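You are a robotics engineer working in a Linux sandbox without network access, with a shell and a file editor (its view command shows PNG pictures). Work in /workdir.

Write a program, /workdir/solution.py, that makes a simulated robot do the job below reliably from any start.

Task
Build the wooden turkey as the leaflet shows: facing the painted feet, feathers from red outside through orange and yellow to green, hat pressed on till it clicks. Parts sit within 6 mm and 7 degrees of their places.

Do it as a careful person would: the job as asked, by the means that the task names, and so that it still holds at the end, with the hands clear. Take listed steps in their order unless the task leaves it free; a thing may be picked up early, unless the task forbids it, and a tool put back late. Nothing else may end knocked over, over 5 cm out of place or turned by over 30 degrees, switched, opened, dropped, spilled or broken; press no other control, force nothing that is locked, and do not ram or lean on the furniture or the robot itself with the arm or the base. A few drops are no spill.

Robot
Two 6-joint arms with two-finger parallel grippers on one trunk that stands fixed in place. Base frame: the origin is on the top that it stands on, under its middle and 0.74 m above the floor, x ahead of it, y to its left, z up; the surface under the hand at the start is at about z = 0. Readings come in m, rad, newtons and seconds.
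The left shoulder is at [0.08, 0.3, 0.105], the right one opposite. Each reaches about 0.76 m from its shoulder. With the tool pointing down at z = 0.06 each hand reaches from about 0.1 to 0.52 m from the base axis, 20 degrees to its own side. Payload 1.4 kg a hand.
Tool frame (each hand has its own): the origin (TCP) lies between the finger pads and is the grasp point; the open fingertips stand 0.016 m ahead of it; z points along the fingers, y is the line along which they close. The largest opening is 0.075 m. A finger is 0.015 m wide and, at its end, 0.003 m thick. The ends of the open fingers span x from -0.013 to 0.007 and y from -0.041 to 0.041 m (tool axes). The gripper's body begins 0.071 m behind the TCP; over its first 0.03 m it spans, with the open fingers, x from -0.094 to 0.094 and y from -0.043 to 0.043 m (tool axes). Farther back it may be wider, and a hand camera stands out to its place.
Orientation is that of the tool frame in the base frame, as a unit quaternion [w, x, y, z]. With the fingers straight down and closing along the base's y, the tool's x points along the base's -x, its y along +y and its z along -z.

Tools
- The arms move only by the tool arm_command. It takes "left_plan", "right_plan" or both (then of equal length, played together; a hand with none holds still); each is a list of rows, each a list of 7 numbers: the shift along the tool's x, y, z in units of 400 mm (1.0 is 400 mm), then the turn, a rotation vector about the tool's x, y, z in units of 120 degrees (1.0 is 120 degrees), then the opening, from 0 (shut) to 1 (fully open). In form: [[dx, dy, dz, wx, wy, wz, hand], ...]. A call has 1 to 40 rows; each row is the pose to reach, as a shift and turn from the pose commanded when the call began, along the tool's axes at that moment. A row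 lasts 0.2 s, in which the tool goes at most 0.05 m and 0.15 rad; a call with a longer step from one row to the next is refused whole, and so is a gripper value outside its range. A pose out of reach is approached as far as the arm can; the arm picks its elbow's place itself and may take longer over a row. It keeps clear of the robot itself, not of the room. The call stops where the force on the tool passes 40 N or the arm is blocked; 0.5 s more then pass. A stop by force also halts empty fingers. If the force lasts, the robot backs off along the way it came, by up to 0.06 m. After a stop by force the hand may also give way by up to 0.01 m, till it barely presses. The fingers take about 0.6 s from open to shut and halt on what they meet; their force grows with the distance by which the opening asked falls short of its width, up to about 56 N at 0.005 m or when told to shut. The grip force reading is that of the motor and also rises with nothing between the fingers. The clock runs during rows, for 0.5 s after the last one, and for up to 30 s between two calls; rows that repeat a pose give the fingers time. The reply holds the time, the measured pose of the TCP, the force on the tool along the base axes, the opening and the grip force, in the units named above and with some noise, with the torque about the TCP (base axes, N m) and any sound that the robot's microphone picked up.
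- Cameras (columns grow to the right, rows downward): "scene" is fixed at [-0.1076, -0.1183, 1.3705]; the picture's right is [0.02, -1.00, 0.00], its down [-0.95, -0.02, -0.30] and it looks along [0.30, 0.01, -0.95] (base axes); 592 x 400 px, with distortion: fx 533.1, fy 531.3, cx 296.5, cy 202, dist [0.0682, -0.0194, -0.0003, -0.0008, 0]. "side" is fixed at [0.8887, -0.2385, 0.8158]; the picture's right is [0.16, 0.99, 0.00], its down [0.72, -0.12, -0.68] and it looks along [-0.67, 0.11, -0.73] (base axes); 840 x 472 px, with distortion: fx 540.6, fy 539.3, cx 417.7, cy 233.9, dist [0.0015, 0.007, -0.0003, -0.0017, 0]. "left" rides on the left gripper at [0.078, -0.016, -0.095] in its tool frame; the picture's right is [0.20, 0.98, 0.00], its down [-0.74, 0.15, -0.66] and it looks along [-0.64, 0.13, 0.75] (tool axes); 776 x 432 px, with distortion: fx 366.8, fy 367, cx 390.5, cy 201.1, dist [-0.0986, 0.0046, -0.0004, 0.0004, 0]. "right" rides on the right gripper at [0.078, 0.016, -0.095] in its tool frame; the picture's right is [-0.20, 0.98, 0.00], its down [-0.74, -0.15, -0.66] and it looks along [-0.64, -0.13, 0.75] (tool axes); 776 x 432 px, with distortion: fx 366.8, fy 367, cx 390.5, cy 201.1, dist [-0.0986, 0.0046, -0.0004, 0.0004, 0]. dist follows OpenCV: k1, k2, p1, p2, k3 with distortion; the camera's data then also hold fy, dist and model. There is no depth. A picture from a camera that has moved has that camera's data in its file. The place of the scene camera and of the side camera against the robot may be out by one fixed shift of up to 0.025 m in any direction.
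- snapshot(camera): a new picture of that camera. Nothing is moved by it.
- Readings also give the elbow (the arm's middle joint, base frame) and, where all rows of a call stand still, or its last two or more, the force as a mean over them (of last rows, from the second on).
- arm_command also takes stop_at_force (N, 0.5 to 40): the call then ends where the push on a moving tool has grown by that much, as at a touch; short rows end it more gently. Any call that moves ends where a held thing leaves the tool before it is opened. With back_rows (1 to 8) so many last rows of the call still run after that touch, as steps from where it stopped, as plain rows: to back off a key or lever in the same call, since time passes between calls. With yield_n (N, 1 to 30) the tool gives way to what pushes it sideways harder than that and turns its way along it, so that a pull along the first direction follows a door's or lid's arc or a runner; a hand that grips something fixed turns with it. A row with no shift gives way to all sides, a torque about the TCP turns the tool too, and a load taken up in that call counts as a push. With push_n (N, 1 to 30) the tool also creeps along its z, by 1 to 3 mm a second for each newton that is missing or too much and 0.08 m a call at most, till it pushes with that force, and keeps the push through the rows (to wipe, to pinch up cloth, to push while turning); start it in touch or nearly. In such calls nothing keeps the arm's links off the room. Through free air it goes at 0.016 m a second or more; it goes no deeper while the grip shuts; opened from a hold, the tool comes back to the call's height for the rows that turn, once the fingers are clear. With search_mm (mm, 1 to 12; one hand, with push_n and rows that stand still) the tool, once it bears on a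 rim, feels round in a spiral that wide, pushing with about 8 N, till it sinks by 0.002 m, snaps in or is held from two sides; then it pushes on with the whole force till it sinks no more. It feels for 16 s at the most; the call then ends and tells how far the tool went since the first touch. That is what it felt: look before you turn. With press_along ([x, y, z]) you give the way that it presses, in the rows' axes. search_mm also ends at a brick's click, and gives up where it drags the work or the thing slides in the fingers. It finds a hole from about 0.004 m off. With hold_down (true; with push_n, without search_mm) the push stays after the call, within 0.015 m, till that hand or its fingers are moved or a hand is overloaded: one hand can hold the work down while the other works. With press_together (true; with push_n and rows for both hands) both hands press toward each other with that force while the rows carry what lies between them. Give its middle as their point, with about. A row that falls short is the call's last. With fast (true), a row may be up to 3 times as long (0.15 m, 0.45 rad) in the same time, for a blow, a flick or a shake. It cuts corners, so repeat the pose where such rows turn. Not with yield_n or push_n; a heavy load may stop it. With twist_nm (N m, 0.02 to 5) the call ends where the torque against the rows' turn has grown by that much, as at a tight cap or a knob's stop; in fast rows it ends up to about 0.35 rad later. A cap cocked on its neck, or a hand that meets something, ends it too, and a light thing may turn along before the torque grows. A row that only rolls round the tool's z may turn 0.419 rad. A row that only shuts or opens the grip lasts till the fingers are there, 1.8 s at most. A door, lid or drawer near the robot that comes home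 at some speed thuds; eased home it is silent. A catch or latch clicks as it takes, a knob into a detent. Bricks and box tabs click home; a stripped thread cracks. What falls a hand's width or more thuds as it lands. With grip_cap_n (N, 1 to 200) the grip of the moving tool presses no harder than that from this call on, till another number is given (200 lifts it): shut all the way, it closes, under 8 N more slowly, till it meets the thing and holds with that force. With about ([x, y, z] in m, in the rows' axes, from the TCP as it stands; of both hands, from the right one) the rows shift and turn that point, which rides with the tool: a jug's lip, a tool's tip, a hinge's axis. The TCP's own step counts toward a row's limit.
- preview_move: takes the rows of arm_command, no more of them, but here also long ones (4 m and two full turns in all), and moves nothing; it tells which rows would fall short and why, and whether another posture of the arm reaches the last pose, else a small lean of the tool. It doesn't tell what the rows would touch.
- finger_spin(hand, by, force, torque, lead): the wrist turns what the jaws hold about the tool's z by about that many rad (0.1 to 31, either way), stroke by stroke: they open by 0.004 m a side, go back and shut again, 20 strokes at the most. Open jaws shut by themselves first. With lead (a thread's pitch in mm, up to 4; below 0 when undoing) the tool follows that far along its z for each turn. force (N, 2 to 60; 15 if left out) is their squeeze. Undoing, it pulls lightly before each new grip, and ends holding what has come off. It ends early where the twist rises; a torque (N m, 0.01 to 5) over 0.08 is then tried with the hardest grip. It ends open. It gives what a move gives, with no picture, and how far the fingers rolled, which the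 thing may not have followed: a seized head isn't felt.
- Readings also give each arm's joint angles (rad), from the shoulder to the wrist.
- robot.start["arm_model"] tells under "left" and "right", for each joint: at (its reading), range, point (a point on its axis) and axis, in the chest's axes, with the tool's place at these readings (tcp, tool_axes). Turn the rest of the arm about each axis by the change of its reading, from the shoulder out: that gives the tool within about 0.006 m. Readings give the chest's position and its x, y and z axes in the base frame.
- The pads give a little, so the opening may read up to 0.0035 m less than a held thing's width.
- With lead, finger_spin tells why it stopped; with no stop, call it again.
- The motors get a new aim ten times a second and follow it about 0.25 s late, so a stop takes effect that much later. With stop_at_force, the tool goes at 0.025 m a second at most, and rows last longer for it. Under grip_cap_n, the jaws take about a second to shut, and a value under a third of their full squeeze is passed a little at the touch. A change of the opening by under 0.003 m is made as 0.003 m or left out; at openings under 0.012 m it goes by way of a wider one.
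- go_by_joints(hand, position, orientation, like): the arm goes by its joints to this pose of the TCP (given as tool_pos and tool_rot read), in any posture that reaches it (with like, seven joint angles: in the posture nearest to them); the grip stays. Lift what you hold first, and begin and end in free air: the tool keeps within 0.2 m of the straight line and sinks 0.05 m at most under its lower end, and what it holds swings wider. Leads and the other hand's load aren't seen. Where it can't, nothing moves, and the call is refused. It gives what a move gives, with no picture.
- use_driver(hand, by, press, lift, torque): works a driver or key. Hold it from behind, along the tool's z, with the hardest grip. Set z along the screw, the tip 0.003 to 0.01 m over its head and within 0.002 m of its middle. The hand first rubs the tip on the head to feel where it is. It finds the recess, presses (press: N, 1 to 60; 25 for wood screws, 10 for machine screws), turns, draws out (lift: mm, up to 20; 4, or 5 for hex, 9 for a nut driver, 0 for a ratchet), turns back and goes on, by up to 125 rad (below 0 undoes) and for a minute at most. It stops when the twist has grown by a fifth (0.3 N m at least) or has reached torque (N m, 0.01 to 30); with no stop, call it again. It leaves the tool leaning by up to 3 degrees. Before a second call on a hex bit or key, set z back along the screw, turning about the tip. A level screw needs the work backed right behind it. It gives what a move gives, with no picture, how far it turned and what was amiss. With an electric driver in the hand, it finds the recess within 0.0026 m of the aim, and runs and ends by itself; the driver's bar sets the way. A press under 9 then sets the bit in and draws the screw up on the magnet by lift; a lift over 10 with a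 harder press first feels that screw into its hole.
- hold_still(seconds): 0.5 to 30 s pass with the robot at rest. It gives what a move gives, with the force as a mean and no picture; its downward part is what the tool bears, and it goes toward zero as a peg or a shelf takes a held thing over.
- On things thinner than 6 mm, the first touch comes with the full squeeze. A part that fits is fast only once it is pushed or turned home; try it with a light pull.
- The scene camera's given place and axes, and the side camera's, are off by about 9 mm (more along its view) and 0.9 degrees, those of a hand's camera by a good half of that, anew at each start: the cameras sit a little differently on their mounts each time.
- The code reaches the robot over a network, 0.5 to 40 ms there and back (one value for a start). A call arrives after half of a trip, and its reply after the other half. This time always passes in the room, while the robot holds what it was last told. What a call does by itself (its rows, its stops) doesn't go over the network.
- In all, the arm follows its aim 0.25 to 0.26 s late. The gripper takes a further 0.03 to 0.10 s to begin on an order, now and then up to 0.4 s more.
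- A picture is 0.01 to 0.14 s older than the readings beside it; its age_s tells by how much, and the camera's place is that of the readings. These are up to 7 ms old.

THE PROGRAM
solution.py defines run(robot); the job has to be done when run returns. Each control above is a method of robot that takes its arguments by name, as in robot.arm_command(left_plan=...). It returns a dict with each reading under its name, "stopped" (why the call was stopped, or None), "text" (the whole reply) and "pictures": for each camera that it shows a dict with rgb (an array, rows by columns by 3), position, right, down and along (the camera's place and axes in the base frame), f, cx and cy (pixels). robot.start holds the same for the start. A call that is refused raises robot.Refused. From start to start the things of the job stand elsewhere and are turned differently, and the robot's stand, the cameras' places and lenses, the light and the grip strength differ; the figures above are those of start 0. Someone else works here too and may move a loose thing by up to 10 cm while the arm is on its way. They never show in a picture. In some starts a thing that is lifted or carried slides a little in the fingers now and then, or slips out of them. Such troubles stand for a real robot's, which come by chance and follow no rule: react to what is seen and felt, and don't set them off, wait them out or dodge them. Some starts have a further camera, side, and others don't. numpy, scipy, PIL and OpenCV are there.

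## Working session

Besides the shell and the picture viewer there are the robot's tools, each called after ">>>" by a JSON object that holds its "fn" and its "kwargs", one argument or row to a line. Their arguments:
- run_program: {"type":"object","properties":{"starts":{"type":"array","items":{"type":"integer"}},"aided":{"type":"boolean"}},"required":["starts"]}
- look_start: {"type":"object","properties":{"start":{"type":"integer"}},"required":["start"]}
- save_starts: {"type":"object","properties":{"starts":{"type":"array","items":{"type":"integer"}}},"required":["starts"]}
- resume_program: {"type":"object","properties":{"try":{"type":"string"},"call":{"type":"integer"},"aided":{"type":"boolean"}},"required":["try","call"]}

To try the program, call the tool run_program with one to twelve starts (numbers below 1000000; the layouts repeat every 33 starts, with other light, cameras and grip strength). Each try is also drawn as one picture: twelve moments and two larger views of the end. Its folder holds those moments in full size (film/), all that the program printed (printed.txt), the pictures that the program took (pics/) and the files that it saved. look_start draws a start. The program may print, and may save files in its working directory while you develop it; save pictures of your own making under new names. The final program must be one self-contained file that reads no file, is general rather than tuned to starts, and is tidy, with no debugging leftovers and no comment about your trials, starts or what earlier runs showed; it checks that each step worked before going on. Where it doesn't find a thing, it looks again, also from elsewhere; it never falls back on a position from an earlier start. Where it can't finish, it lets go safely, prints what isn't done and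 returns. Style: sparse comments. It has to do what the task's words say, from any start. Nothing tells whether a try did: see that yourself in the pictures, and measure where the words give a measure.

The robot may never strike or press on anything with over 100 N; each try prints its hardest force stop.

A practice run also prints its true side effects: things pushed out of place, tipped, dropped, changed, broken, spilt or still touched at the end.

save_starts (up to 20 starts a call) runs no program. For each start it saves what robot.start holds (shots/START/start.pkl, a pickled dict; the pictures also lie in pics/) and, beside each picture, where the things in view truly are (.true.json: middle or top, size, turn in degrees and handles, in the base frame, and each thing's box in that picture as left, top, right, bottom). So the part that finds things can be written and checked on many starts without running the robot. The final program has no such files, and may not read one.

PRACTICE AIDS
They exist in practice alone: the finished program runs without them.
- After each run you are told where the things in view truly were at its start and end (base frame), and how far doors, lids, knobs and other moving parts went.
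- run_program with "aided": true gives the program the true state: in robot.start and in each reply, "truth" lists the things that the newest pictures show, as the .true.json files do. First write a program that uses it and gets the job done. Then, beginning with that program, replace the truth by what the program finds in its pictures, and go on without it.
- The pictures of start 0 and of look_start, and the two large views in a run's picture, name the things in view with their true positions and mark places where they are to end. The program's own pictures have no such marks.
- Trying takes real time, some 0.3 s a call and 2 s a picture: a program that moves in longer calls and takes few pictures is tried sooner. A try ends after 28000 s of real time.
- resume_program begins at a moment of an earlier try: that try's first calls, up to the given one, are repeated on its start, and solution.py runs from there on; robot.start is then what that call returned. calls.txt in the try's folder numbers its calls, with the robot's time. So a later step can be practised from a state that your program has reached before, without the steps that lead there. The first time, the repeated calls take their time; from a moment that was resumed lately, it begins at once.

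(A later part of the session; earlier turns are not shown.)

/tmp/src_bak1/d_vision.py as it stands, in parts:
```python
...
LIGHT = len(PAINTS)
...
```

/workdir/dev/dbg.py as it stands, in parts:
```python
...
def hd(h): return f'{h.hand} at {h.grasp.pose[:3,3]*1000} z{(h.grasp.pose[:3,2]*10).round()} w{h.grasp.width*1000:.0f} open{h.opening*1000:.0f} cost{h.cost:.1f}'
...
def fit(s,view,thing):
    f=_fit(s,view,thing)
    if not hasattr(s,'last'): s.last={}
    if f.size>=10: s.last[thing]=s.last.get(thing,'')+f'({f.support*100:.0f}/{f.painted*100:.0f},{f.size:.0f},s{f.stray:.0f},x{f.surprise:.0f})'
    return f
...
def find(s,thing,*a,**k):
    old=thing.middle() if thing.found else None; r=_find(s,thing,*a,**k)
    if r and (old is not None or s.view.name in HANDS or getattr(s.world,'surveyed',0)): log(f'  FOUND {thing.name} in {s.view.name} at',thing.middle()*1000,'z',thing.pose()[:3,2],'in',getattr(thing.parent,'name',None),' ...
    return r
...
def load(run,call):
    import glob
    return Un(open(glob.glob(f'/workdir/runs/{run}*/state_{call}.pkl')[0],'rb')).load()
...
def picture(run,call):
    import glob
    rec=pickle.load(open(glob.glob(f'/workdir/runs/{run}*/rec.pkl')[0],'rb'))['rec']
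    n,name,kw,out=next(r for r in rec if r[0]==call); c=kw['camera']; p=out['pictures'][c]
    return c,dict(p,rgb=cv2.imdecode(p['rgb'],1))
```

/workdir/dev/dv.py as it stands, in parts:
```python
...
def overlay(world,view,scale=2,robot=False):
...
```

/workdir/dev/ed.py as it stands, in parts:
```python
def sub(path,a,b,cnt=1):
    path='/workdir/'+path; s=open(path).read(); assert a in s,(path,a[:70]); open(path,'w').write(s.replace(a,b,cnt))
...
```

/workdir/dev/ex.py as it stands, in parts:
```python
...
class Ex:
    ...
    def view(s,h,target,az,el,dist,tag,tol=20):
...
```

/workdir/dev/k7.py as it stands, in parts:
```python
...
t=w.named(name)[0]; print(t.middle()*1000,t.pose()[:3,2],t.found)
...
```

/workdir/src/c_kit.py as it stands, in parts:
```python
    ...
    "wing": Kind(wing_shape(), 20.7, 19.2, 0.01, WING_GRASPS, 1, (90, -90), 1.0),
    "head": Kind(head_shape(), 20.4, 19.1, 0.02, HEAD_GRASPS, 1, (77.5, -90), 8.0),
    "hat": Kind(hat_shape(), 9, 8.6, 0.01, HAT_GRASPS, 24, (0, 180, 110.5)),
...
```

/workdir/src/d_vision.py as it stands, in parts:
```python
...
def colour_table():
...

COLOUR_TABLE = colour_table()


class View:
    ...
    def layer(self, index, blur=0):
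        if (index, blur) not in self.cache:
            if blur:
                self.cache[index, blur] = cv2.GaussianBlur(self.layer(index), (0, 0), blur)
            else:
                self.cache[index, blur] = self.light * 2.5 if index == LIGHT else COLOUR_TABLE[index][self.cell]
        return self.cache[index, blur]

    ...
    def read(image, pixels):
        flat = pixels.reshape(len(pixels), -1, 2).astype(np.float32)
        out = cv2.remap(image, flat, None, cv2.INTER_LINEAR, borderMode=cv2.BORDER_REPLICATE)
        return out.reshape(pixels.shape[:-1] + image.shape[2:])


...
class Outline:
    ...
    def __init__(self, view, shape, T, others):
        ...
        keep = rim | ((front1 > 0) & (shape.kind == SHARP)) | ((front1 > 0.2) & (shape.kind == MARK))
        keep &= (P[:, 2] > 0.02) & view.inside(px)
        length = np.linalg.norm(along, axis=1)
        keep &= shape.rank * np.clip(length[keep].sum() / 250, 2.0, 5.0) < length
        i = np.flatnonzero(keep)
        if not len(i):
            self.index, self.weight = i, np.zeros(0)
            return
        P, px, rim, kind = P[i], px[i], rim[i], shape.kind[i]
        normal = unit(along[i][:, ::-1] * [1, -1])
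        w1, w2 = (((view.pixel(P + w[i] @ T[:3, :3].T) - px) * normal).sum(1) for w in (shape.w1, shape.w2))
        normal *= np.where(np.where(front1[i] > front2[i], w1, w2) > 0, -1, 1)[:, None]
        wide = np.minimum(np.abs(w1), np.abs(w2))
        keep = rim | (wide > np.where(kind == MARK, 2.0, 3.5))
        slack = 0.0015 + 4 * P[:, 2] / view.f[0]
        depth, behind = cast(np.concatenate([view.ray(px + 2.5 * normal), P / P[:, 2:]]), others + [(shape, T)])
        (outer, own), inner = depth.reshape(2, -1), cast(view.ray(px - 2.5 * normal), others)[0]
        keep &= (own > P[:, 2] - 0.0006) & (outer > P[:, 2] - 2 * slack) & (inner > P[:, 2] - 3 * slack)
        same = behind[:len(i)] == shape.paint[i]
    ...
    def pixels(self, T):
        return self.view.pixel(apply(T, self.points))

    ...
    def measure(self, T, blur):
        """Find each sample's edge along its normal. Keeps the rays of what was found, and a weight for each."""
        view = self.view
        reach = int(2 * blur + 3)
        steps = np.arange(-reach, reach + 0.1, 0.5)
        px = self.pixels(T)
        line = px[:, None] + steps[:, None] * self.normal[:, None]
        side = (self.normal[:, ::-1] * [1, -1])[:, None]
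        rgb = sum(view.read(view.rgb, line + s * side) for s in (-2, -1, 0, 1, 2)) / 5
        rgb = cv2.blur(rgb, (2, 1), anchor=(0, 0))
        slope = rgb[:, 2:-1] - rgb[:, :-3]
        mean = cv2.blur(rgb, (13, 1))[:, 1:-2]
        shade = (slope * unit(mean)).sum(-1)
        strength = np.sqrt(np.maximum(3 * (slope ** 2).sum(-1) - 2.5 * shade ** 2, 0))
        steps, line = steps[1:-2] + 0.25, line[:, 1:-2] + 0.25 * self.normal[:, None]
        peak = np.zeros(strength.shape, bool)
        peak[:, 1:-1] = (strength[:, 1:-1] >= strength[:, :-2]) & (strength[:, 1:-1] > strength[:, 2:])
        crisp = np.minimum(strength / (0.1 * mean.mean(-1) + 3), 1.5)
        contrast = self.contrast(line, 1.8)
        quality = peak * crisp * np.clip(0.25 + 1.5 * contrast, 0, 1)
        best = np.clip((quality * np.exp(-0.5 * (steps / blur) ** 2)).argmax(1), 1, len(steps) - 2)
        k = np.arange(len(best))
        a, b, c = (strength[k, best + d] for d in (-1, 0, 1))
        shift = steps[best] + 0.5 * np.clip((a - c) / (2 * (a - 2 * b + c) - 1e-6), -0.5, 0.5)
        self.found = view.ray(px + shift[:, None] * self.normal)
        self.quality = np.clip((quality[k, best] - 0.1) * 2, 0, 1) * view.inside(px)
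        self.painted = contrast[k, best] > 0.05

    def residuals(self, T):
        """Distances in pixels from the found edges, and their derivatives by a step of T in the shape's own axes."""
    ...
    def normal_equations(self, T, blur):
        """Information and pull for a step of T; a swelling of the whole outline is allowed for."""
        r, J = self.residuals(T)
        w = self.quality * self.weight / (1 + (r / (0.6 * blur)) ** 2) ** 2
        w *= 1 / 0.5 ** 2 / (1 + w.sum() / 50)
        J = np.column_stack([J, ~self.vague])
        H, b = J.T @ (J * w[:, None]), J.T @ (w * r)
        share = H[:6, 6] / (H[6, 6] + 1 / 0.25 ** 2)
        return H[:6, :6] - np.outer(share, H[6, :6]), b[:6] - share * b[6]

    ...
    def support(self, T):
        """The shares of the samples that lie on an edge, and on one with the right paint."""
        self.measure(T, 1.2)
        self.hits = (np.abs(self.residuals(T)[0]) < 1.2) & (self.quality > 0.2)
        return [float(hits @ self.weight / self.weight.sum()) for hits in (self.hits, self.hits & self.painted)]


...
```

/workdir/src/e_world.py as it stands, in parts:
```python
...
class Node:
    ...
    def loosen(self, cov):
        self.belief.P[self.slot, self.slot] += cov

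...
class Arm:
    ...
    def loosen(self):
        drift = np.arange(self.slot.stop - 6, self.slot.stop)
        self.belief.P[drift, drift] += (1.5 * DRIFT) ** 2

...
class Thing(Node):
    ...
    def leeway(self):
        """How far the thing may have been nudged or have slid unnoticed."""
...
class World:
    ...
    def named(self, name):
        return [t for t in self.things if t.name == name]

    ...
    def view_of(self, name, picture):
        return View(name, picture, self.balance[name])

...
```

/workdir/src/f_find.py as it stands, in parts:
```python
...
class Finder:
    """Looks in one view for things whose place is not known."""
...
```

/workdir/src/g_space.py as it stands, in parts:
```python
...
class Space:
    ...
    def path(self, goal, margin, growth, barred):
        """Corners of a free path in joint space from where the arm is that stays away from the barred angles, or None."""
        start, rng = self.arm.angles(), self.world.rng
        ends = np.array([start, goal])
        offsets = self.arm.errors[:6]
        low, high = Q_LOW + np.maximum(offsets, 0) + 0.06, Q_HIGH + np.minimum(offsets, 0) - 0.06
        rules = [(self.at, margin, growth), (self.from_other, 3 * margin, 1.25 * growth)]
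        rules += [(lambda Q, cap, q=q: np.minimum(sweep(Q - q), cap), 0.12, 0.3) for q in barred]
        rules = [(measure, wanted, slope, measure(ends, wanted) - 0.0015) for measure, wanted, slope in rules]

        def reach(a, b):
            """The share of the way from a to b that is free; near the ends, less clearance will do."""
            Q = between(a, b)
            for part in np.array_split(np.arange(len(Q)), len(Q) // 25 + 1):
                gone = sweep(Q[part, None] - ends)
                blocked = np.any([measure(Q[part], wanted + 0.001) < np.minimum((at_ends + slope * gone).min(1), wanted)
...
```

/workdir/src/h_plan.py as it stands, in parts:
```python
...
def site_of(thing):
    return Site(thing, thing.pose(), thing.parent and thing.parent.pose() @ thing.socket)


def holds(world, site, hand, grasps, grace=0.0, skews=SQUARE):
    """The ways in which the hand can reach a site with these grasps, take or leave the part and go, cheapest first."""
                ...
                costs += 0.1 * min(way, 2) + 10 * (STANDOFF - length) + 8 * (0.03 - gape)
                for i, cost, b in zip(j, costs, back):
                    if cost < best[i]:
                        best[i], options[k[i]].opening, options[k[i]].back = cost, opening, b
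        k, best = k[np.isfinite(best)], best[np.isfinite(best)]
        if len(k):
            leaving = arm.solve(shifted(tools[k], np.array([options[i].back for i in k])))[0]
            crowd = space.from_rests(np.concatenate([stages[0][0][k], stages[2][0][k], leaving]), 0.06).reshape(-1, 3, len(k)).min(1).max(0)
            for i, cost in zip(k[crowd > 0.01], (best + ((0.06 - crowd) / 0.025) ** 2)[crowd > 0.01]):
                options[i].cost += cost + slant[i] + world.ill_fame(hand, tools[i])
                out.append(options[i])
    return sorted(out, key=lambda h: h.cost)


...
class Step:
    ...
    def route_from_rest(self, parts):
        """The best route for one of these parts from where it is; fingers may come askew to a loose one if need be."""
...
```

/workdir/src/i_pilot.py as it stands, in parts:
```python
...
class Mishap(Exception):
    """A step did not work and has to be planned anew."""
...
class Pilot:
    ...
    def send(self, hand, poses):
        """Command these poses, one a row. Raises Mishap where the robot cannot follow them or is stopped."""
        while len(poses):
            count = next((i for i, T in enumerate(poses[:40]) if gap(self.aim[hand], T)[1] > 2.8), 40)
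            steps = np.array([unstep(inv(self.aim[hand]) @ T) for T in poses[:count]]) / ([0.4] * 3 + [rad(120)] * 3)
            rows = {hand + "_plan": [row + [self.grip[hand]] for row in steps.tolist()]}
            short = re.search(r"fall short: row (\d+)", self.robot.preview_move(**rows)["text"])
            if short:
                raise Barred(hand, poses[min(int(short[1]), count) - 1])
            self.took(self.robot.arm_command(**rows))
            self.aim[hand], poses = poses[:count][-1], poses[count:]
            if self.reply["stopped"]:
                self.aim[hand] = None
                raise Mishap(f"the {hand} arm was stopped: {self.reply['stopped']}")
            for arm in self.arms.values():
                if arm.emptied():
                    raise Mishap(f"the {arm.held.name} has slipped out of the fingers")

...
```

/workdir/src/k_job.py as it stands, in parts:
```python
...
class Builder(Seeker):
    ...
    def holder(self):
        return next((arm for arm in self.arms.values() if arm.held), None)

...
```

View /tmp/m1.jpg

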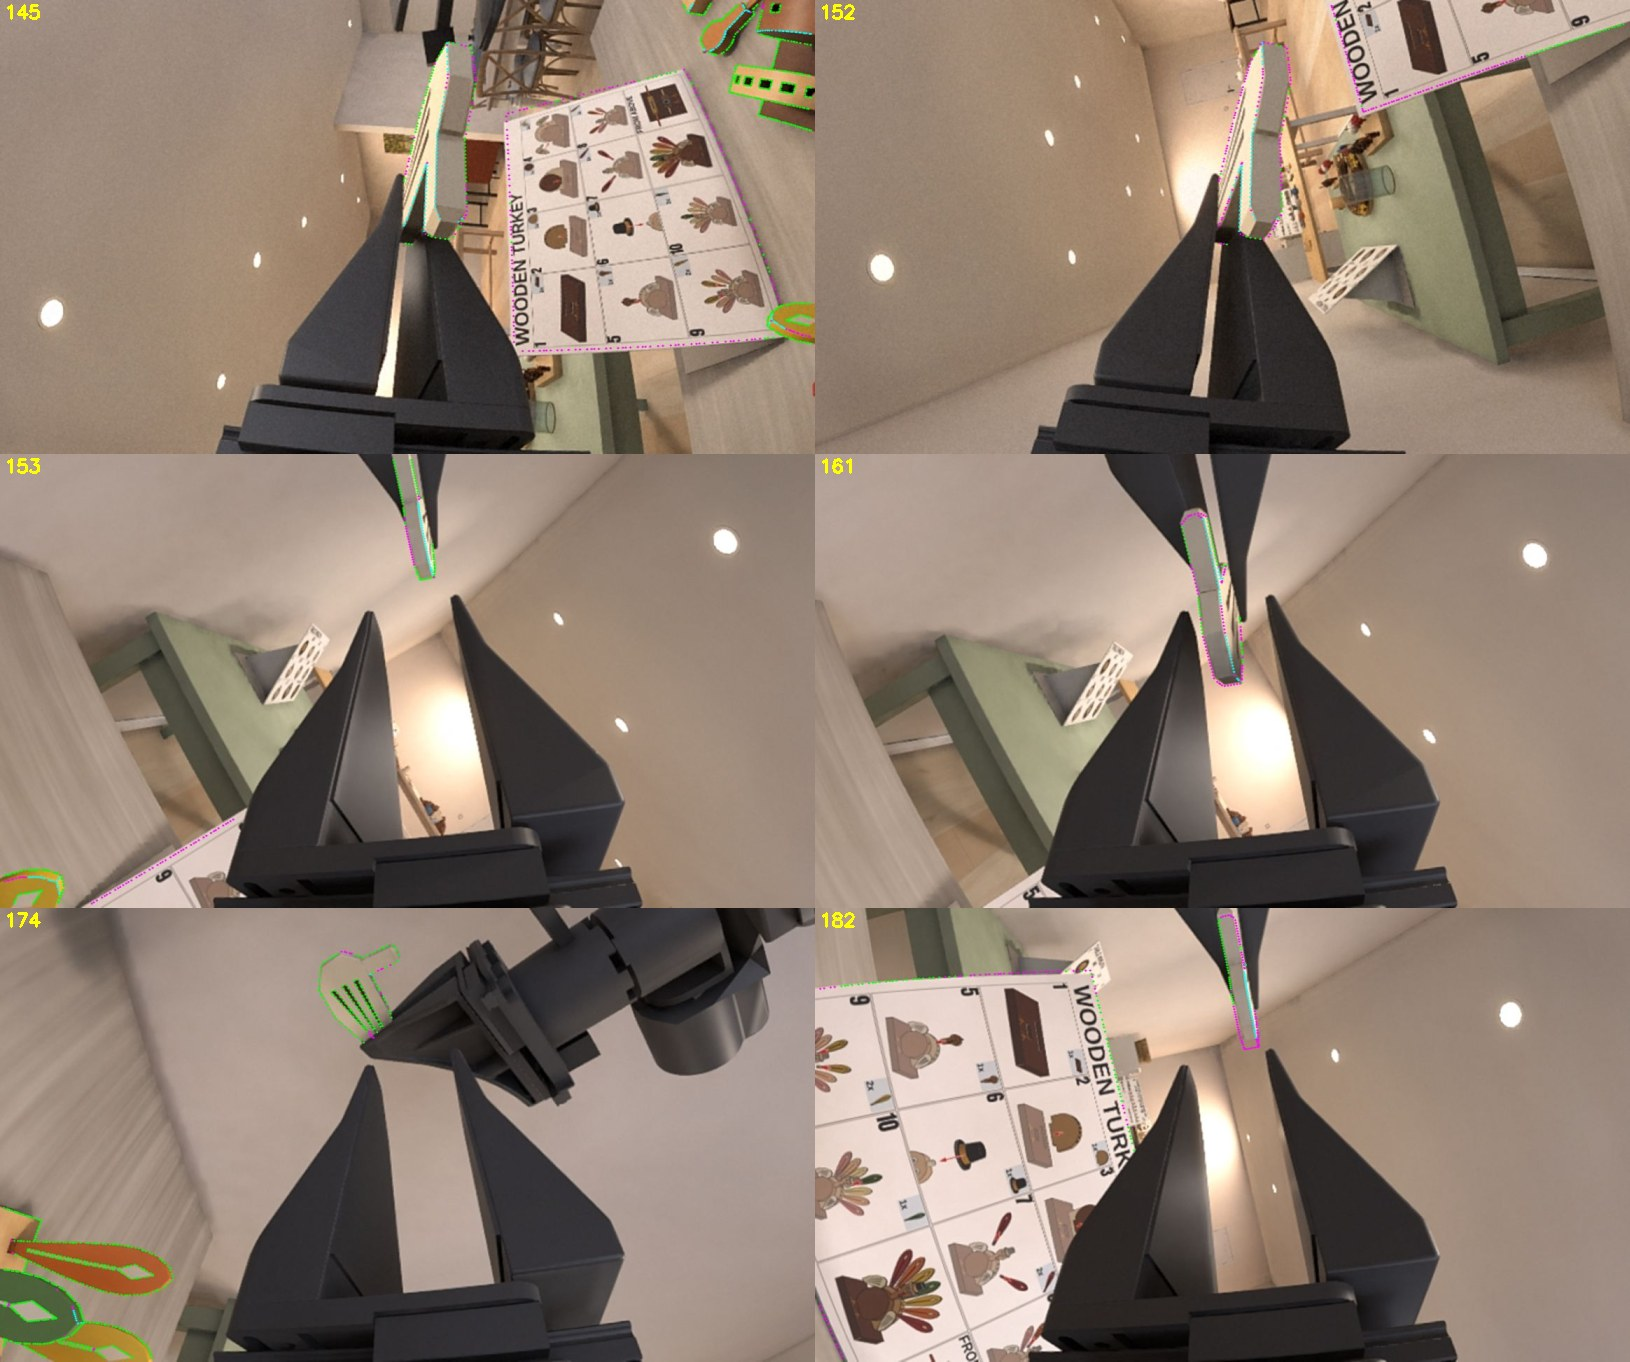

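View /tmp/m2.jpg

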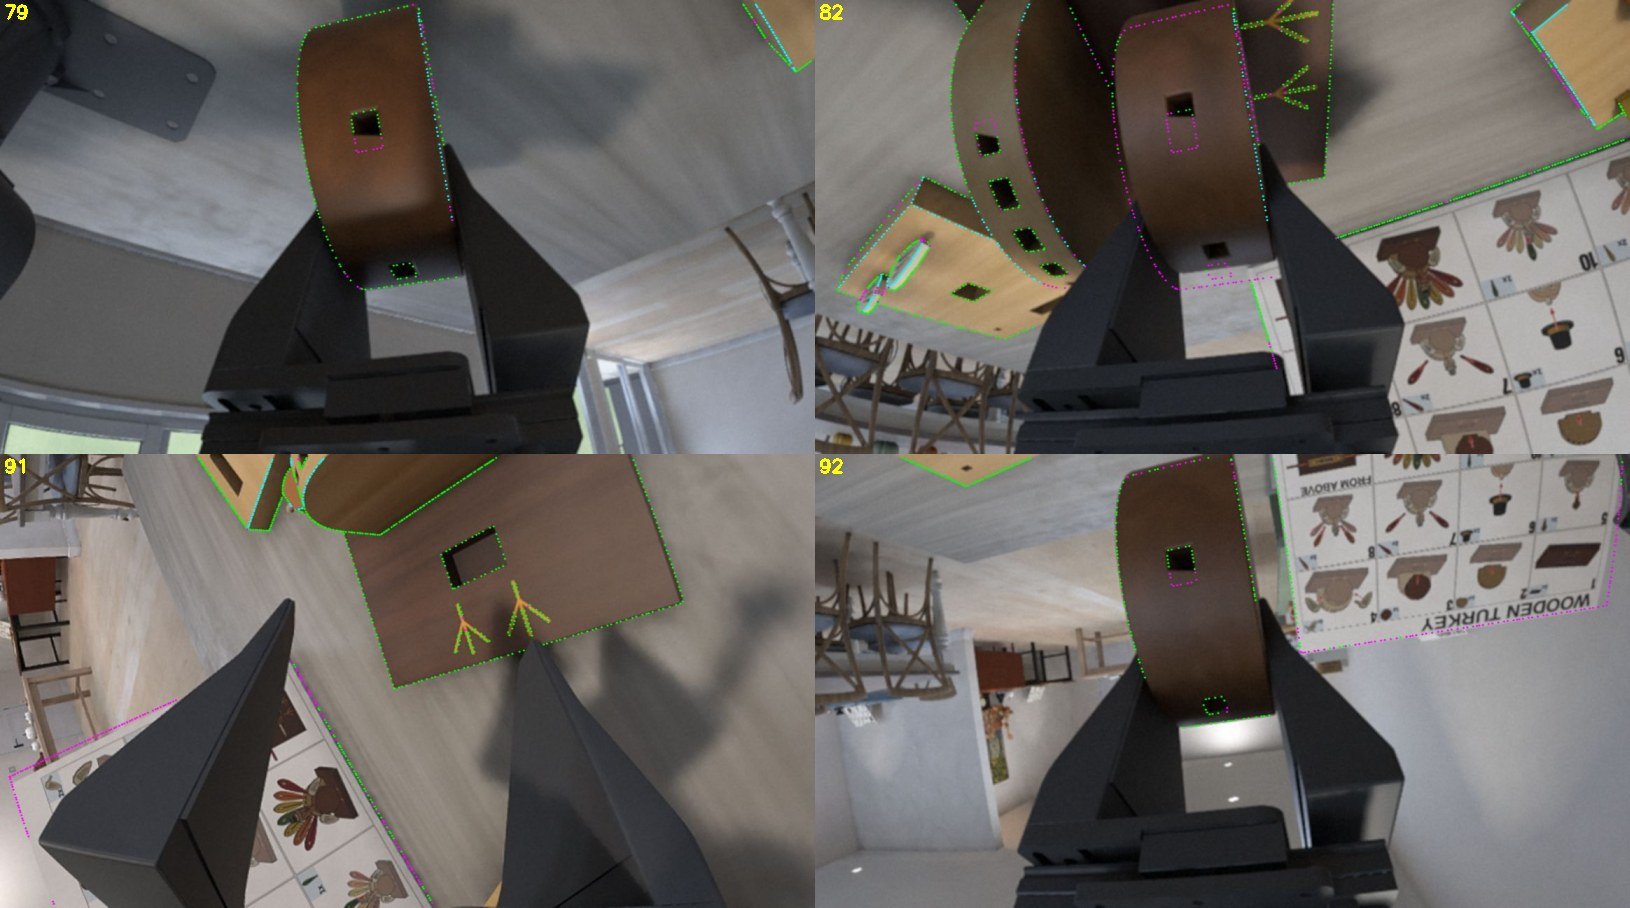

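```bash
cd /workdir; cat dev/j7.py; python3 dev/j7.py 034_start17 2>&1 | cut -c1-260; cat dev/ed.py; cat dev/k7.py
```

```text
import os,sys,glob; os.chdir('/tmp'); sys.path.insert(0,'/workdir/dev')
from dbg import *
for d in sorted(glob.glob('/workdir/runs/'+sys.argv[1]+'*')):
    rec=pickle.load(open(d+'/rec.pkl','rb'))['rec']; aim={}; last=None
    for n,name,kw,out in rec:
        if not isinstance(out,dict): continue
        if name=='go_by_joints': aim[kw['hand']]=pose(kw['position'],Rotation.from_quat(np.roll(kw['orientation'],-1)).as_matrix())
        if name in('arm_command','preview_move'):
            hand=next(iter(kw)).split('_')[0]
            P=np.array([aim[hand]@step(np.array(r[:6])*([0.4]*3+[rad(120)]*3)) for r in kw[hand+'_plan']])
            if name=='arm_command': aim[hand]=P[-1]; last=out; continue
            m=re.search(r'fall short: row (\d+).*?\(row \d+: ([^;]*); short by ([\d.]+)',out['text'])
            if m:
                k=int(m[1])-1; q=inverse(hand,P[max(k-1,0):k+1])[0]; fr=link_frames(hand,q); sh=[(s,T,0) for s,T in arm_shapes(hand,fr,last[hand+'_gripper_width'])]
                oh=other_hand(hand); osh=[(s,T,0) for s,T in arm_shapes(oh,link_frames(oh,joints_of(oh,last[oh+'_joint angles'])),0.05)]
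                c=lambda a,b:(clearance(a,b,0.1)*1000).round()
                print(d[-10:],n,hand,m[2][:38],m[3],'q',(q[-1]*100).round(),'cam-l1',c(sh[7:8],[sh[8]]),'cam-ft',c(sh[7:8],[(FOOT_SHAPE,pose(FOOT[hand]),0)]),'palm-l1',c(sh[:7]+sh[10:],[sh[8]]),'palm-ft',c(sh[:7]+sh[10:],[(FOOT_SHAPE,pose(FOOT[hand]),0)]),'cam-l2',c(sh[7:8],[sh[9]]),'oth',c(sh,osh),'pole',c(sh,[(POLE,np.eye(4),0)]))
34_start17 299 right the arm would meet the robot's body 0.006 q [ 129.   80.  117.   66.  -71. -104.] cam-l1 [100. 100.] cam-ft [100. 100.] palm-l1 [100. 100.] palm-ft [100. 100.] cam-l2 [69. 68.] oth [24. 23.] pole [76. 75.]
34_start17 307 right the arm would meet the robot's body 0.01 q [140.  53. 164.   9.  -9.  27.] cam-l1 [100. 100.] cam-ft [100. 100.] palm-l1 [100. 100.] palm-ft [100. 100.] cam-l2 [74. 74.] oth [19. 15.] pole [64. 66.]
34_start17 313 right the arm would meet the robot's body 0.004 q [130.  66. 141.  41. -64. -94.] cam-l1 [100. 100.] cam-ft [100. 100.] palm-l1 [100. 100.] palm-ft [100. 100.] cam-l2 [70. 70.] oth [31. 31.] pole [78. 77.]
def sub(path,a,b,cnt=1):
    path='/workdir/'+path; s=open(path).read(); assert a in s,(path,a[:70]); open(path,'w').write(s.replace(a,b,cnt))
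def between(path,a,b,new):
    path='/workdir/'+path; s=open(path).read(); i=s.index(a); j=s.index(b,i+1) if b else len(s); open(path,'w').write(s[:i]+new+s[j:])
import os,sys; os.chdir('/tmp'); sys.path.insert(0,'/workdir/dev')
from dbg import *
run,state,call,name=sys.argv[1:5]
b=load(run,state); w=b.world; v=w.view_of(*picture(run,int(call)))
t=w.named(name)[0]; print(t.middle()*1000,t.pose()[:3,2],t.found)
f=Finder(w,v); t.found=False
for s,T,h in f.guesses(t): print(f'{s:.2f}',apply(T,t.shape.middle)*1000,T[:3,2],h and h.name)
t.found=True; w.last={}
print(f.find(t,0.75),w.last.get(t),t.middle()*1000,t.pose()[:3,2])
cv2.imwrite('/tmp/m.jpg',overlay(w,v,1.5))
```

```bash
cd /workdir; cat > /tmp/e.py <<'E'
import sys; sys.path.insert(0,'/workdir/dev')
from ed import *
sub('src/g_space.py',"""Q_HIGH + np.minimum(offsets, 0) - 0.06
""","""Q_HIGH + np.minimum(offsets, 0) - 0.06
        low[2] = CRANK + 0.5
""")
sub('src/h_plan.py',"(0.06 - crowd) / 0.025","(0.06 - crowd) / 0.018")
sub('src/i_pilot.py',"""            if self.reply["stopped"]:
                self.aim[hand] = None
                raise Mishap(f"the {hand} arm was stopped: {self.reply['stopped']}")
""","""            if self.reply["stopped"] or "out of reach" in self.reply["text"]:
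                self.aim[hand] = None
                raise Mishap(f"the {hand} arm was stopped: {self.reply['stopped'] or 'out of reach'}")
""")
sub('src/c_kit.py',"HEAD_GRASPS, 1, (77.5, -90), 8.0)","HEAD_GRASPS, 1, (-90, 77.5, (74.6, 37.1, 0), (74.6, -37.1, 0), (0, 76.5, 0), (0, -76.5, 0)), 6.0)")
E
python3 /tmp/e.py; python3 dev/k7.py 034_start14 250 255 head; python3 dev/k7.py 034_start14 259 262 head;  python3 dev/k7.py 034_start14 259 265 head; python3 dev/k7.py 034_start14 250 19 head; python3 dev/k7.py 034_start14 259 258 head;  python3 dev/k7.py 034_start12 239r 239 head
```

```text
[ 105.9 -443.9   15.9] [0.4 0.9 0.1] True
0.37 [190.  84.  13.] [ 0.2 -1.   0. ] None
0.36 [190.  148.   15.7] [ 0.1 -1.   0.2] None
0.35 [198.  152.   15.7] [-0.3 -0.9  0.2] None
0.35 [182.  148.   15.7] [ 0.1 -1.   0.2] None
0.33 [192. 180.  13.] [ 0. -1.  0.] None
False None [ 105.9 -443.9   15.9] [0.4 0.9 0.1]
[ 108.2 -441.6   12.8] [0.4 0.9 0.1] True
0.17 [ 838.  -204.    15.7] [-1.  -0.2  0.2] None
0.17 [ 834.  -194.    15.7] [-1.  -0.2  0.2] None
False None [ 108.2 -441.6   12.8] [0.4 0.9 0.1]
[ 108.2 -441.6   12.8] [0.4 0.9 0.1] True
0.25 [ 780.  -150.    15.7] [-1.  -0.2  0.2] None
0.25 [ 776.  -140.    15.7] [-1.  -0.2  0.2] None
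0.21 [ 772.  -142.    15.7] [1.  0.2 0.2] None
0.20 [ 774.  -152.    15.7] [1.  0.2 0.2] None
0.15 [ 802. -140.   13.] [-1.  -0.1  0. ] None
False None [ 108.2 -441.6   12.8] [0.4 0.9 0.1]
[ 105.9 -443.9   15.9] [0.4 0.9 0.1] True
False None [ 105.9 -443.9   15.9] [0.4 0.9 0.1]
[ 108.2 -441.6   12.8] [0.4 0.9 0.1] True
0.31 [ 104.  -444.    15.7] [0.5 0.8 0.2] None
0.31 [ 112.  -450.    15.7] [0.5 0.8 0.2] None
0.29 [ 106.  -446.     9.2] [0.4 0.9 0.2] None
0.28 [ 106. -448.   13.] [0.4 0.9 0. ] None
0.28 [ 110.  -436.    15.7] [-0.7 -0.7  0.2] None
True (67/67,40,s2,x0)(62/59,41,s2,x0)(100/92,48,s2,x1)(100/95,42,s2,x0)(81/69,32,s2,x0) [ 104.7 -446.2   12.9] [ 0.4  0.9 -0. ]
[ 282.4 -321.9   16.7] [-0.8  0.5  0.2] False
0.68 [ 282. -320.   13.] [-0.9  0.5  0. ] None
0.66 [ 284.  -322.     9.2] [-0.8  0.5  0.2] None
0.65 [ 282.  -324.     9.5] [-0.8  0.5  0.1] None
0.61 [ 282.  -318.     9.5] [-0.9  0.5  0.1] None
0.50 [ 284.  -326.    15.7] [-0.8  0.6  0.2] None
True (32/32,178,s11,x1)(65/65,202,s12,x1)(99/99,186,s11,x0)(83/83,184,s12,x1)(42/39,180,s13,x1) [ 280.7 -322.5    9.5] [-0.8  0.5  0.1]
```

```bash
cd /workdir; for c in 255 271 291 330; do python3 dev/k7.py 034_start14 ${c}r $c head; done; cat > /tmp/c.py <<'E'
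import os,sys; os.chdir('/tmp'); sys.path.insert(0,'/workdir/dev')
from dbg import *
b=load('034_start14','255r'); w=b.world; v=w.view_of(*picture('034_start14',255)); t=w.named('head')[0]
print(Finder(w,v).find(t,0.75))
for hand in HANDS:
    for sk in (SQUARE,ASKEW):
        hs=holds(w,site_of(t),hand,t.kind.grasps,0,sk); print(hand,len(hs),[hd(h) for h in hs[:3]])
p=b.steps[4].route_from_rest([t]); print(p.cost,hd(p.first),len(p.meetings))
E
python3 /tmp/c.py
```

```text
[ 105.9 -443.9   15.9] [0.4 0.9 0.1] False
0.38 [  94.  -448.    15.7] [0.3 0.9 0.2] None
0.35 [ 104.  -450.    15.7] [0.3 0.9 0.2] None
0.35 [  92.  -446.    15.7] [-0.1 -1.   0.2] None
0.35 [ 100. -448.   13.] [0.4 0.9 0. ] None
0.34 [ 102.  -446.    15.7] [-0.1 -1.   0.2] None
True (85/84,135,s12,x12)(86/83,125,s12,x12)(38/37,164,s12,x1)(48/48,135,s10,x2)(24/24,125,s12,x1) [  96.8 -445.4   16. ] [0.4 0.9 0.2]
[ 108.2 -441.6   12.8] [0.4 0.9 0.1] True
0.32 [ 108.  -442.    15.7] [0.5 0.8 0.2] None
0.31 [ 116.  -450.    15.7] [0.5 0.8 0.2] None
0.26 [ 106. -446.   13.] [0.4 0.9 0. ] None
0.25 [ 106.  -446.     9.2] [0.4 0.9 0.2] None
0.24 [ 108.  -446.     9.5] [0.4 0.9 0.1] None
True (24/24,154,s17,x1)(22/20,126,s17,x2)(23/17,168,s12,x1)(28/27,144,s12,x1)(95/76,179,s14,x9) [ 111.7 -444.9   10.8] [0.4 0.9 0.2]
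[ 102.3 -443.1    9.7] [0.4 0.9 0.2] True
0.35 [ 104.  -444.    15.7] [0.5 0.8 0.2] None
0.33 [ 112.  -450.    15.7] [0.5 0.8 0.2] None
0.30 [ 104. -444.   13.] [0.4 0.9 0. ] None
0.28 [ 108.  -442.     9.5] [0.4 0.9 0.1] None
0.28 [ 106.  -442.     9.2] [0.4 0.9 0.2] None
True (25/19,145,s15,x5)(19/15,158,s15,x7)(29/23,181,s13,x0)(95/71,171,s14,x6)(31/27,163,s14,x0) [ 107.1 -445.4   10.1] [0.4 0.9 0.2]
[ 104.9 -440.6   12.8] [0.4 0.9 0.1] False
False None [ 104.9 -440.6   12.8] [0.4 0.9 0.1]
True
left 0 []
left 0 []
right 0 []
right 4 ['right at [ 0.  0. 69.] z[-10.   0.  -3.] w16 open24 cost2.4', 'right at [ 0.  0. 69.] z[-9.  0. -5.] w16 open24 cost3.0', 'right at [ 0.  0. 69.] z[-10.   0.  -3.] w16 open24 cost3.4']
6.176515597387853 right at [ 0.  0. 69.] z[-10.   0.  -3.] w16 open24 cost2.4 2
```

```bash
cd /workdir; cat > /tmp/c.py <<'E'
import os,sys; os.chdir('/tmp'); sys.path.insert(0,'/workdir/dev')
from dbg import *
ims=[]
for run,st,call in [('034_start10','161r',160),('034_start10','161r',161),('034_start10','182r',181),('034_start10','182r',182),('034_start9','110r',110),('034_start15','314r',314),('034_start17','82r',82),('034_start14','271r',271),('034_start14','291r',291)]:
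    b=load(run,st); w=b.world; v=w.view_of(*picture(run,call))
    for t in w.things:
        if t.misses and t.found:
            f=w.fit(v,t)
            if f.size<30: continue
            o=f.outline; px=o.pixels(f.pose); L=v.layer(t.kind.paint)
            inner=v.read(L,px-2.5*o.normal); outer=v.read(L,px+2.5*o.normal); k=~o.vague&~o.marks
            o.measure(f.pose,5); near=(o.quality>0.5)&~o.hits
            W=o.weight/o.weight.sum()
            print(run,call,t.name,f'sup {f.support:.2f} inner unpainted {W@(~o.hits&k&(inner<0.15)):.2f} outer painted {W@(~o.hits&k&(outer>0.3)):.2f} strong edge near {W@near:.2f}')
    if run in('034_start9','034_start15'): ims.append(overlay(w,v,1.0))
cv2.imwrite('/tmp/m.jpg',np.hstack(ims))
E
python3 /tmp/c.py
```

```text
034_start10 160 wing sup 0.42 inner unpainted 0.05 outer painted 0.41 strong edge near 0.47
034_start10 161 wing sup 0.53 inner unpainted 0.00 outer painted 0.40 strong edge near 0.24
034_start10 181 wing sup 0.16 inner unpainted 0.04 outer painted 0.57 strong edge near 0.26
034_start10 182 wing sup 0.39 inner unpainted 0.00 outer painted 0.46 strong edge near 0.18
034_start9 110 wing sup 0.39 inner unpainted 0.06 outer painted 0.45 strong edge near 0.16
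034_start9 110 wing sup 0.44 inner unpainted 0.00 outer painted 0.49 strong edge near 0.06
034_start15 314 body sup 0.34 inner unpainted 0.34 outer painted 0.12 strong edge near 0.07
034_start17 82 body sup 0.21 inner unpainted 0.21 outer painted 0.27 strong edge near 0.30
034_start14 271 head sup 0.28 inner unpainted 0.18 outer painted 0.10 strong edge near 0.47
034_start14 291 head sup 0.33 inner unpainted 0.43 outer painted 0.16 strong edge near 0.38
```

View /tmp/m.jpg

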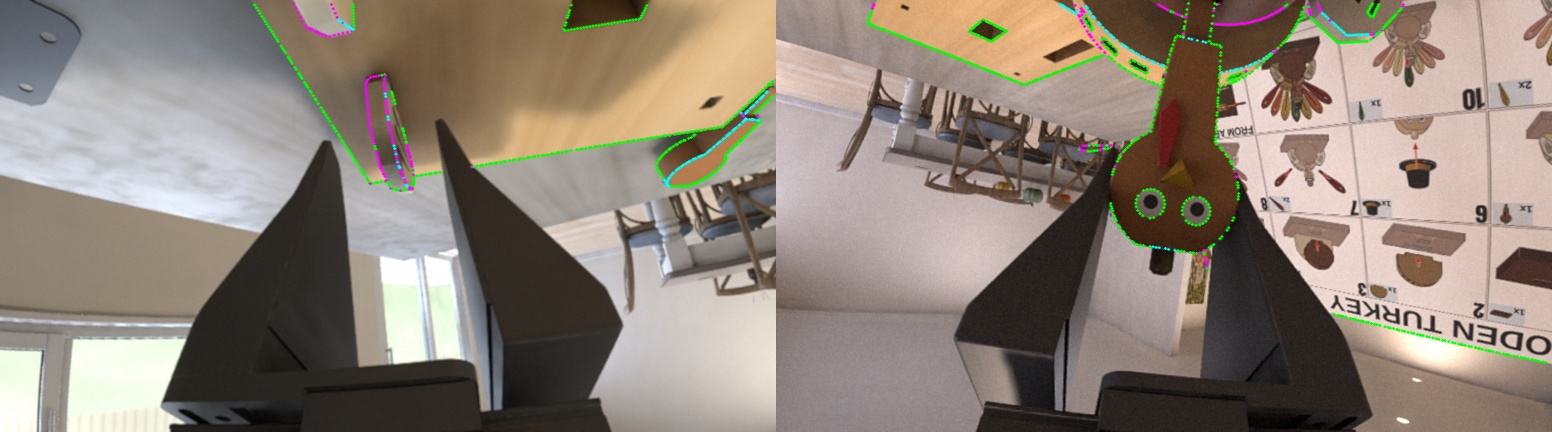

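```bash
cd /workdir; cat > /tmp/c.py <<'E'
import os,sys; os.chdir('/tmp'); sys.path.insert(0,'/workdir/dev')
from dbg import *
import d_vision,copy
_s=d_vision.search
def plain(outline,T,modes,rng):
    o=copy.copy(outline); o.vague=~o.marks; o.layer=np.full(len(o),LIGHT)
    return _s(o,T,modes,rng)
ims=[]
for run,st,call in [('034_start10','161r',160),('034_start10','161r',161),('034_start10','182r',181),('034_start10','182r',182),('034_start9','110r',110),('034_start15','314r',314),('034_start17','82r',82)]:
    b=load(run,st); w=b.world; v=w.view_of(*picture(run,call))
    for t in w.things:
        if t.misses and t.found:
            t.loosen(t.leeway()); out=[]
            for s in (_s,plain):
                d_vision.search=s
                fs=[w.fit(v,t) for _ in range(4)]
                out.append(' '.join(f'{f.support*100:.0f}/{f.painted*100:.0f}' for f in fs))
            print(run,call,t.name,*out,sep=' | ')
    if call in(160,181):
        t=b.holder().held; f=max(fs,key=lambda f:f.support); im=cv2.resize(v.rgb[:240,330:530,::-1].astype(np.uint8),None,fx=3.5,fy=3.5,interpolation=cv2.INTER_CUBIC); ims.append(im.copy())
        for p,h in zip(f.outline.pixels(f.pose),f.outline.hits): cv2.circle(im,tuple(((p-[330,0]+0.5)*3.5).astype(int).tolist()),1,(0,255,0) if h else (255,0,255),-1)
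        ims.append(im)
cv2.imwrite('/tmp/m.jpg',cv2.resize(np.hstack(ims),None,fx=0.6,fy=0.6))
E
python3 /tmp/c.py
```

```text
034_start10 | 160 | wing | 47/42 44/42 40/34 43/40 | 56/46 55/46 47/41 55/47
034_start10 | 161 | wing | 25/25 26/26 25/25 28/27 | 53/48 53/47 53/47 57/49
034_start10 | 181 | wing | 21/19 21/20 20/20 20/19 | 53/39 51/36 51/37 52/38
034_start10 | 182 | wing | 35/35 57/55 32/32 38/38 | 39/35 38/35 37/34 38/34
034_start9 | 110 | wing | 41/41 42/42 40/39 42/42 | 35/35 33/29 32/30 35/31
034_start9 | 110 | wing | 49/43 50/42 54/43 58/45 | 63/46 62/45 65/45 57/46
034_start15 | 314 | body | 45/43 50/48 43/41 48/47 | 41/29 41/29 41/29 41/29
034_start17 | 82 | body | 65/52 51/46 59/51 46/42 | 63/34 63/35 63/34 65/39
```

View /tmp/m.jpg

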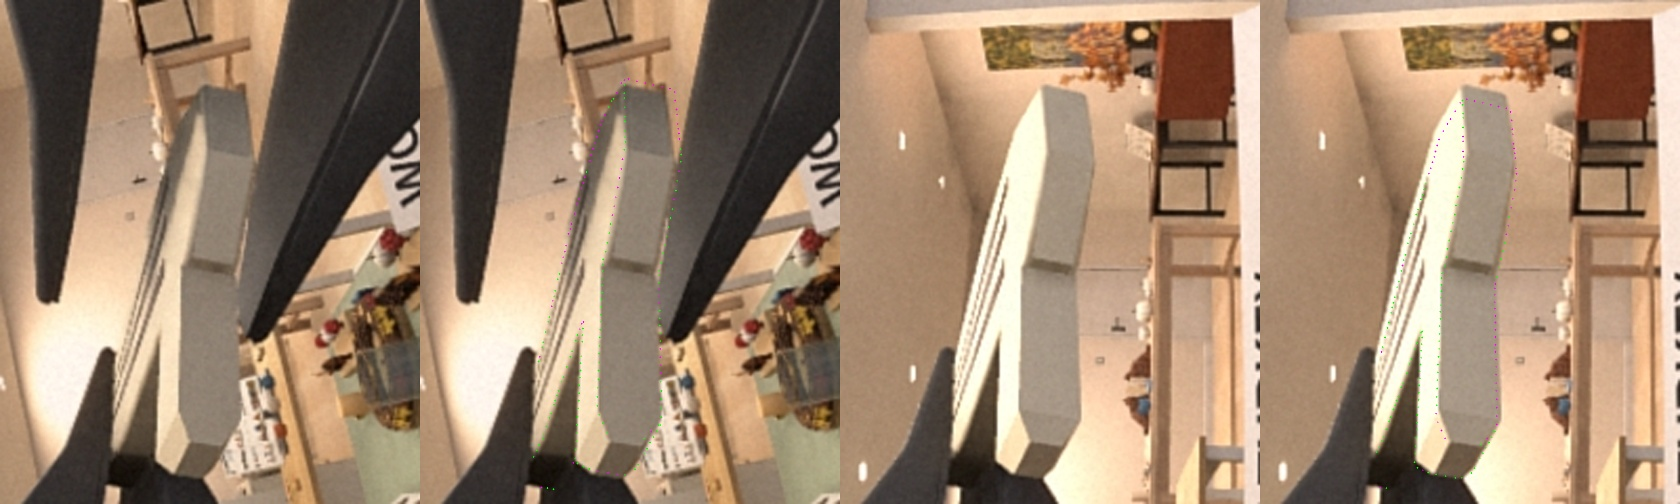

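```bash
cd /workdir; cat > /tmp/e.py <<'E'
import sys; sys.path.insert(0,'/workdir/dev')
from ed import *
sub('src/d_vision.py',"""        P, px, rim, kind = P[i], px[i], rim[i], shape.kind[i]
""","""        P, px, rim, kind = P[i], px[i], rim[i], shape.kind[i]
        self.coarse = math.hypot(1, MODEL_ERROR * view.f[0] / np.median(P[:, 2]))
""")
sub('src/d_vision.py',"""        view = self.view
        reach = int(2 * blur + 3)""","""        view, blur = self.view, blur * self.coarse
        reach = int(2 * blur + 3)""")
sub('src/d_vision.py',"(r / (0.6 * blur))","(r / (0.6 * blur * self.coarse))")
sub('src/d_vision.py',"self.residuals(T)[0]) < 1.2)","self.residuals(T)[0]) < 1.2 * self.coarse)")
sub('src/d_vision.py',"""COLOUR_TABLE = colour_table()
""","""COLOUR_TABLE = colour_table()
MODEL_ERROR = 0.00025
""")
E
python3 /tmp/e.py; python3 /tmp/c.py; sed -i 's/MODEL_ERROR = 0.00025/MODEL_ERROR = 0.00035/' src/d_vision.py; python3 /tmp/c.py
```

```text
034_start10 | 160 | wing | 53/47 62/54 47/41 59/53 | 62/51 61/51 62/54 60/51
034_start10 | 161 | wing | 30/29 28/28 24/24 27/27 | 56/49 56/48 56/49 59/51
034_start10 | 181 | wing | 27/21 25/23 23/20 22/21 | 54/42 53/41 54/39 53/40
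034_start10 | 182 | wing | 38/38 64/64 57/57 55/53 | 40/39 41/38 43/40 41/39
034_start9 | 110 | wing | 44/43 44/43 44/42 44/44 | 40/37 38/33 38/34 36/32
034_start9 | 110 | wing | 62/51 58/46 61/46 62/51 | 56/48 61/46 61/46 60/47
034_start15 | 314 | body | 53/52 50/48 52/50 53/52 | 39/29 41/29 41/29 41/29
034_start17 | 82 | body | 72/58 67/43 73/59 73/57 | 71/55 64/37 65/36 66/40
034_start10 | 160 | wing | 64/57 65/58 56/51 66/58 | 65/57 66/56 67/59 65/56
034_start10 | 161 | wing | 29/29 27/27 34/34 27/27 | 58/50 58/49 59/49 60/51
034_start10 | 181 | wing | 31/23 27/23 26/20 24/23 | 52/40 55/43 51/40 53/37
034_start10 | 182 | wing | 70/70 76/75 70/70 70/70 | 46/42 45/40 46/44 47/43
034_start9 | 110 | wing | 46/43 46/44 47/42 47/45 | 41/38 39/34 39/35 38/35
034_start9 | 110 | wing | 59/48 58/49 59/45 62/48 | 64/48 58/46 61/46 62/51
034_start15 | 314 | body | 50/48 52/50 52/50 53/52 | 41/29 41/29 41/29 41/29
034_start17 | 82 | body | 74/60 67/43 69/43 68/41 | 66/61 76/60 63/47 69/50
```

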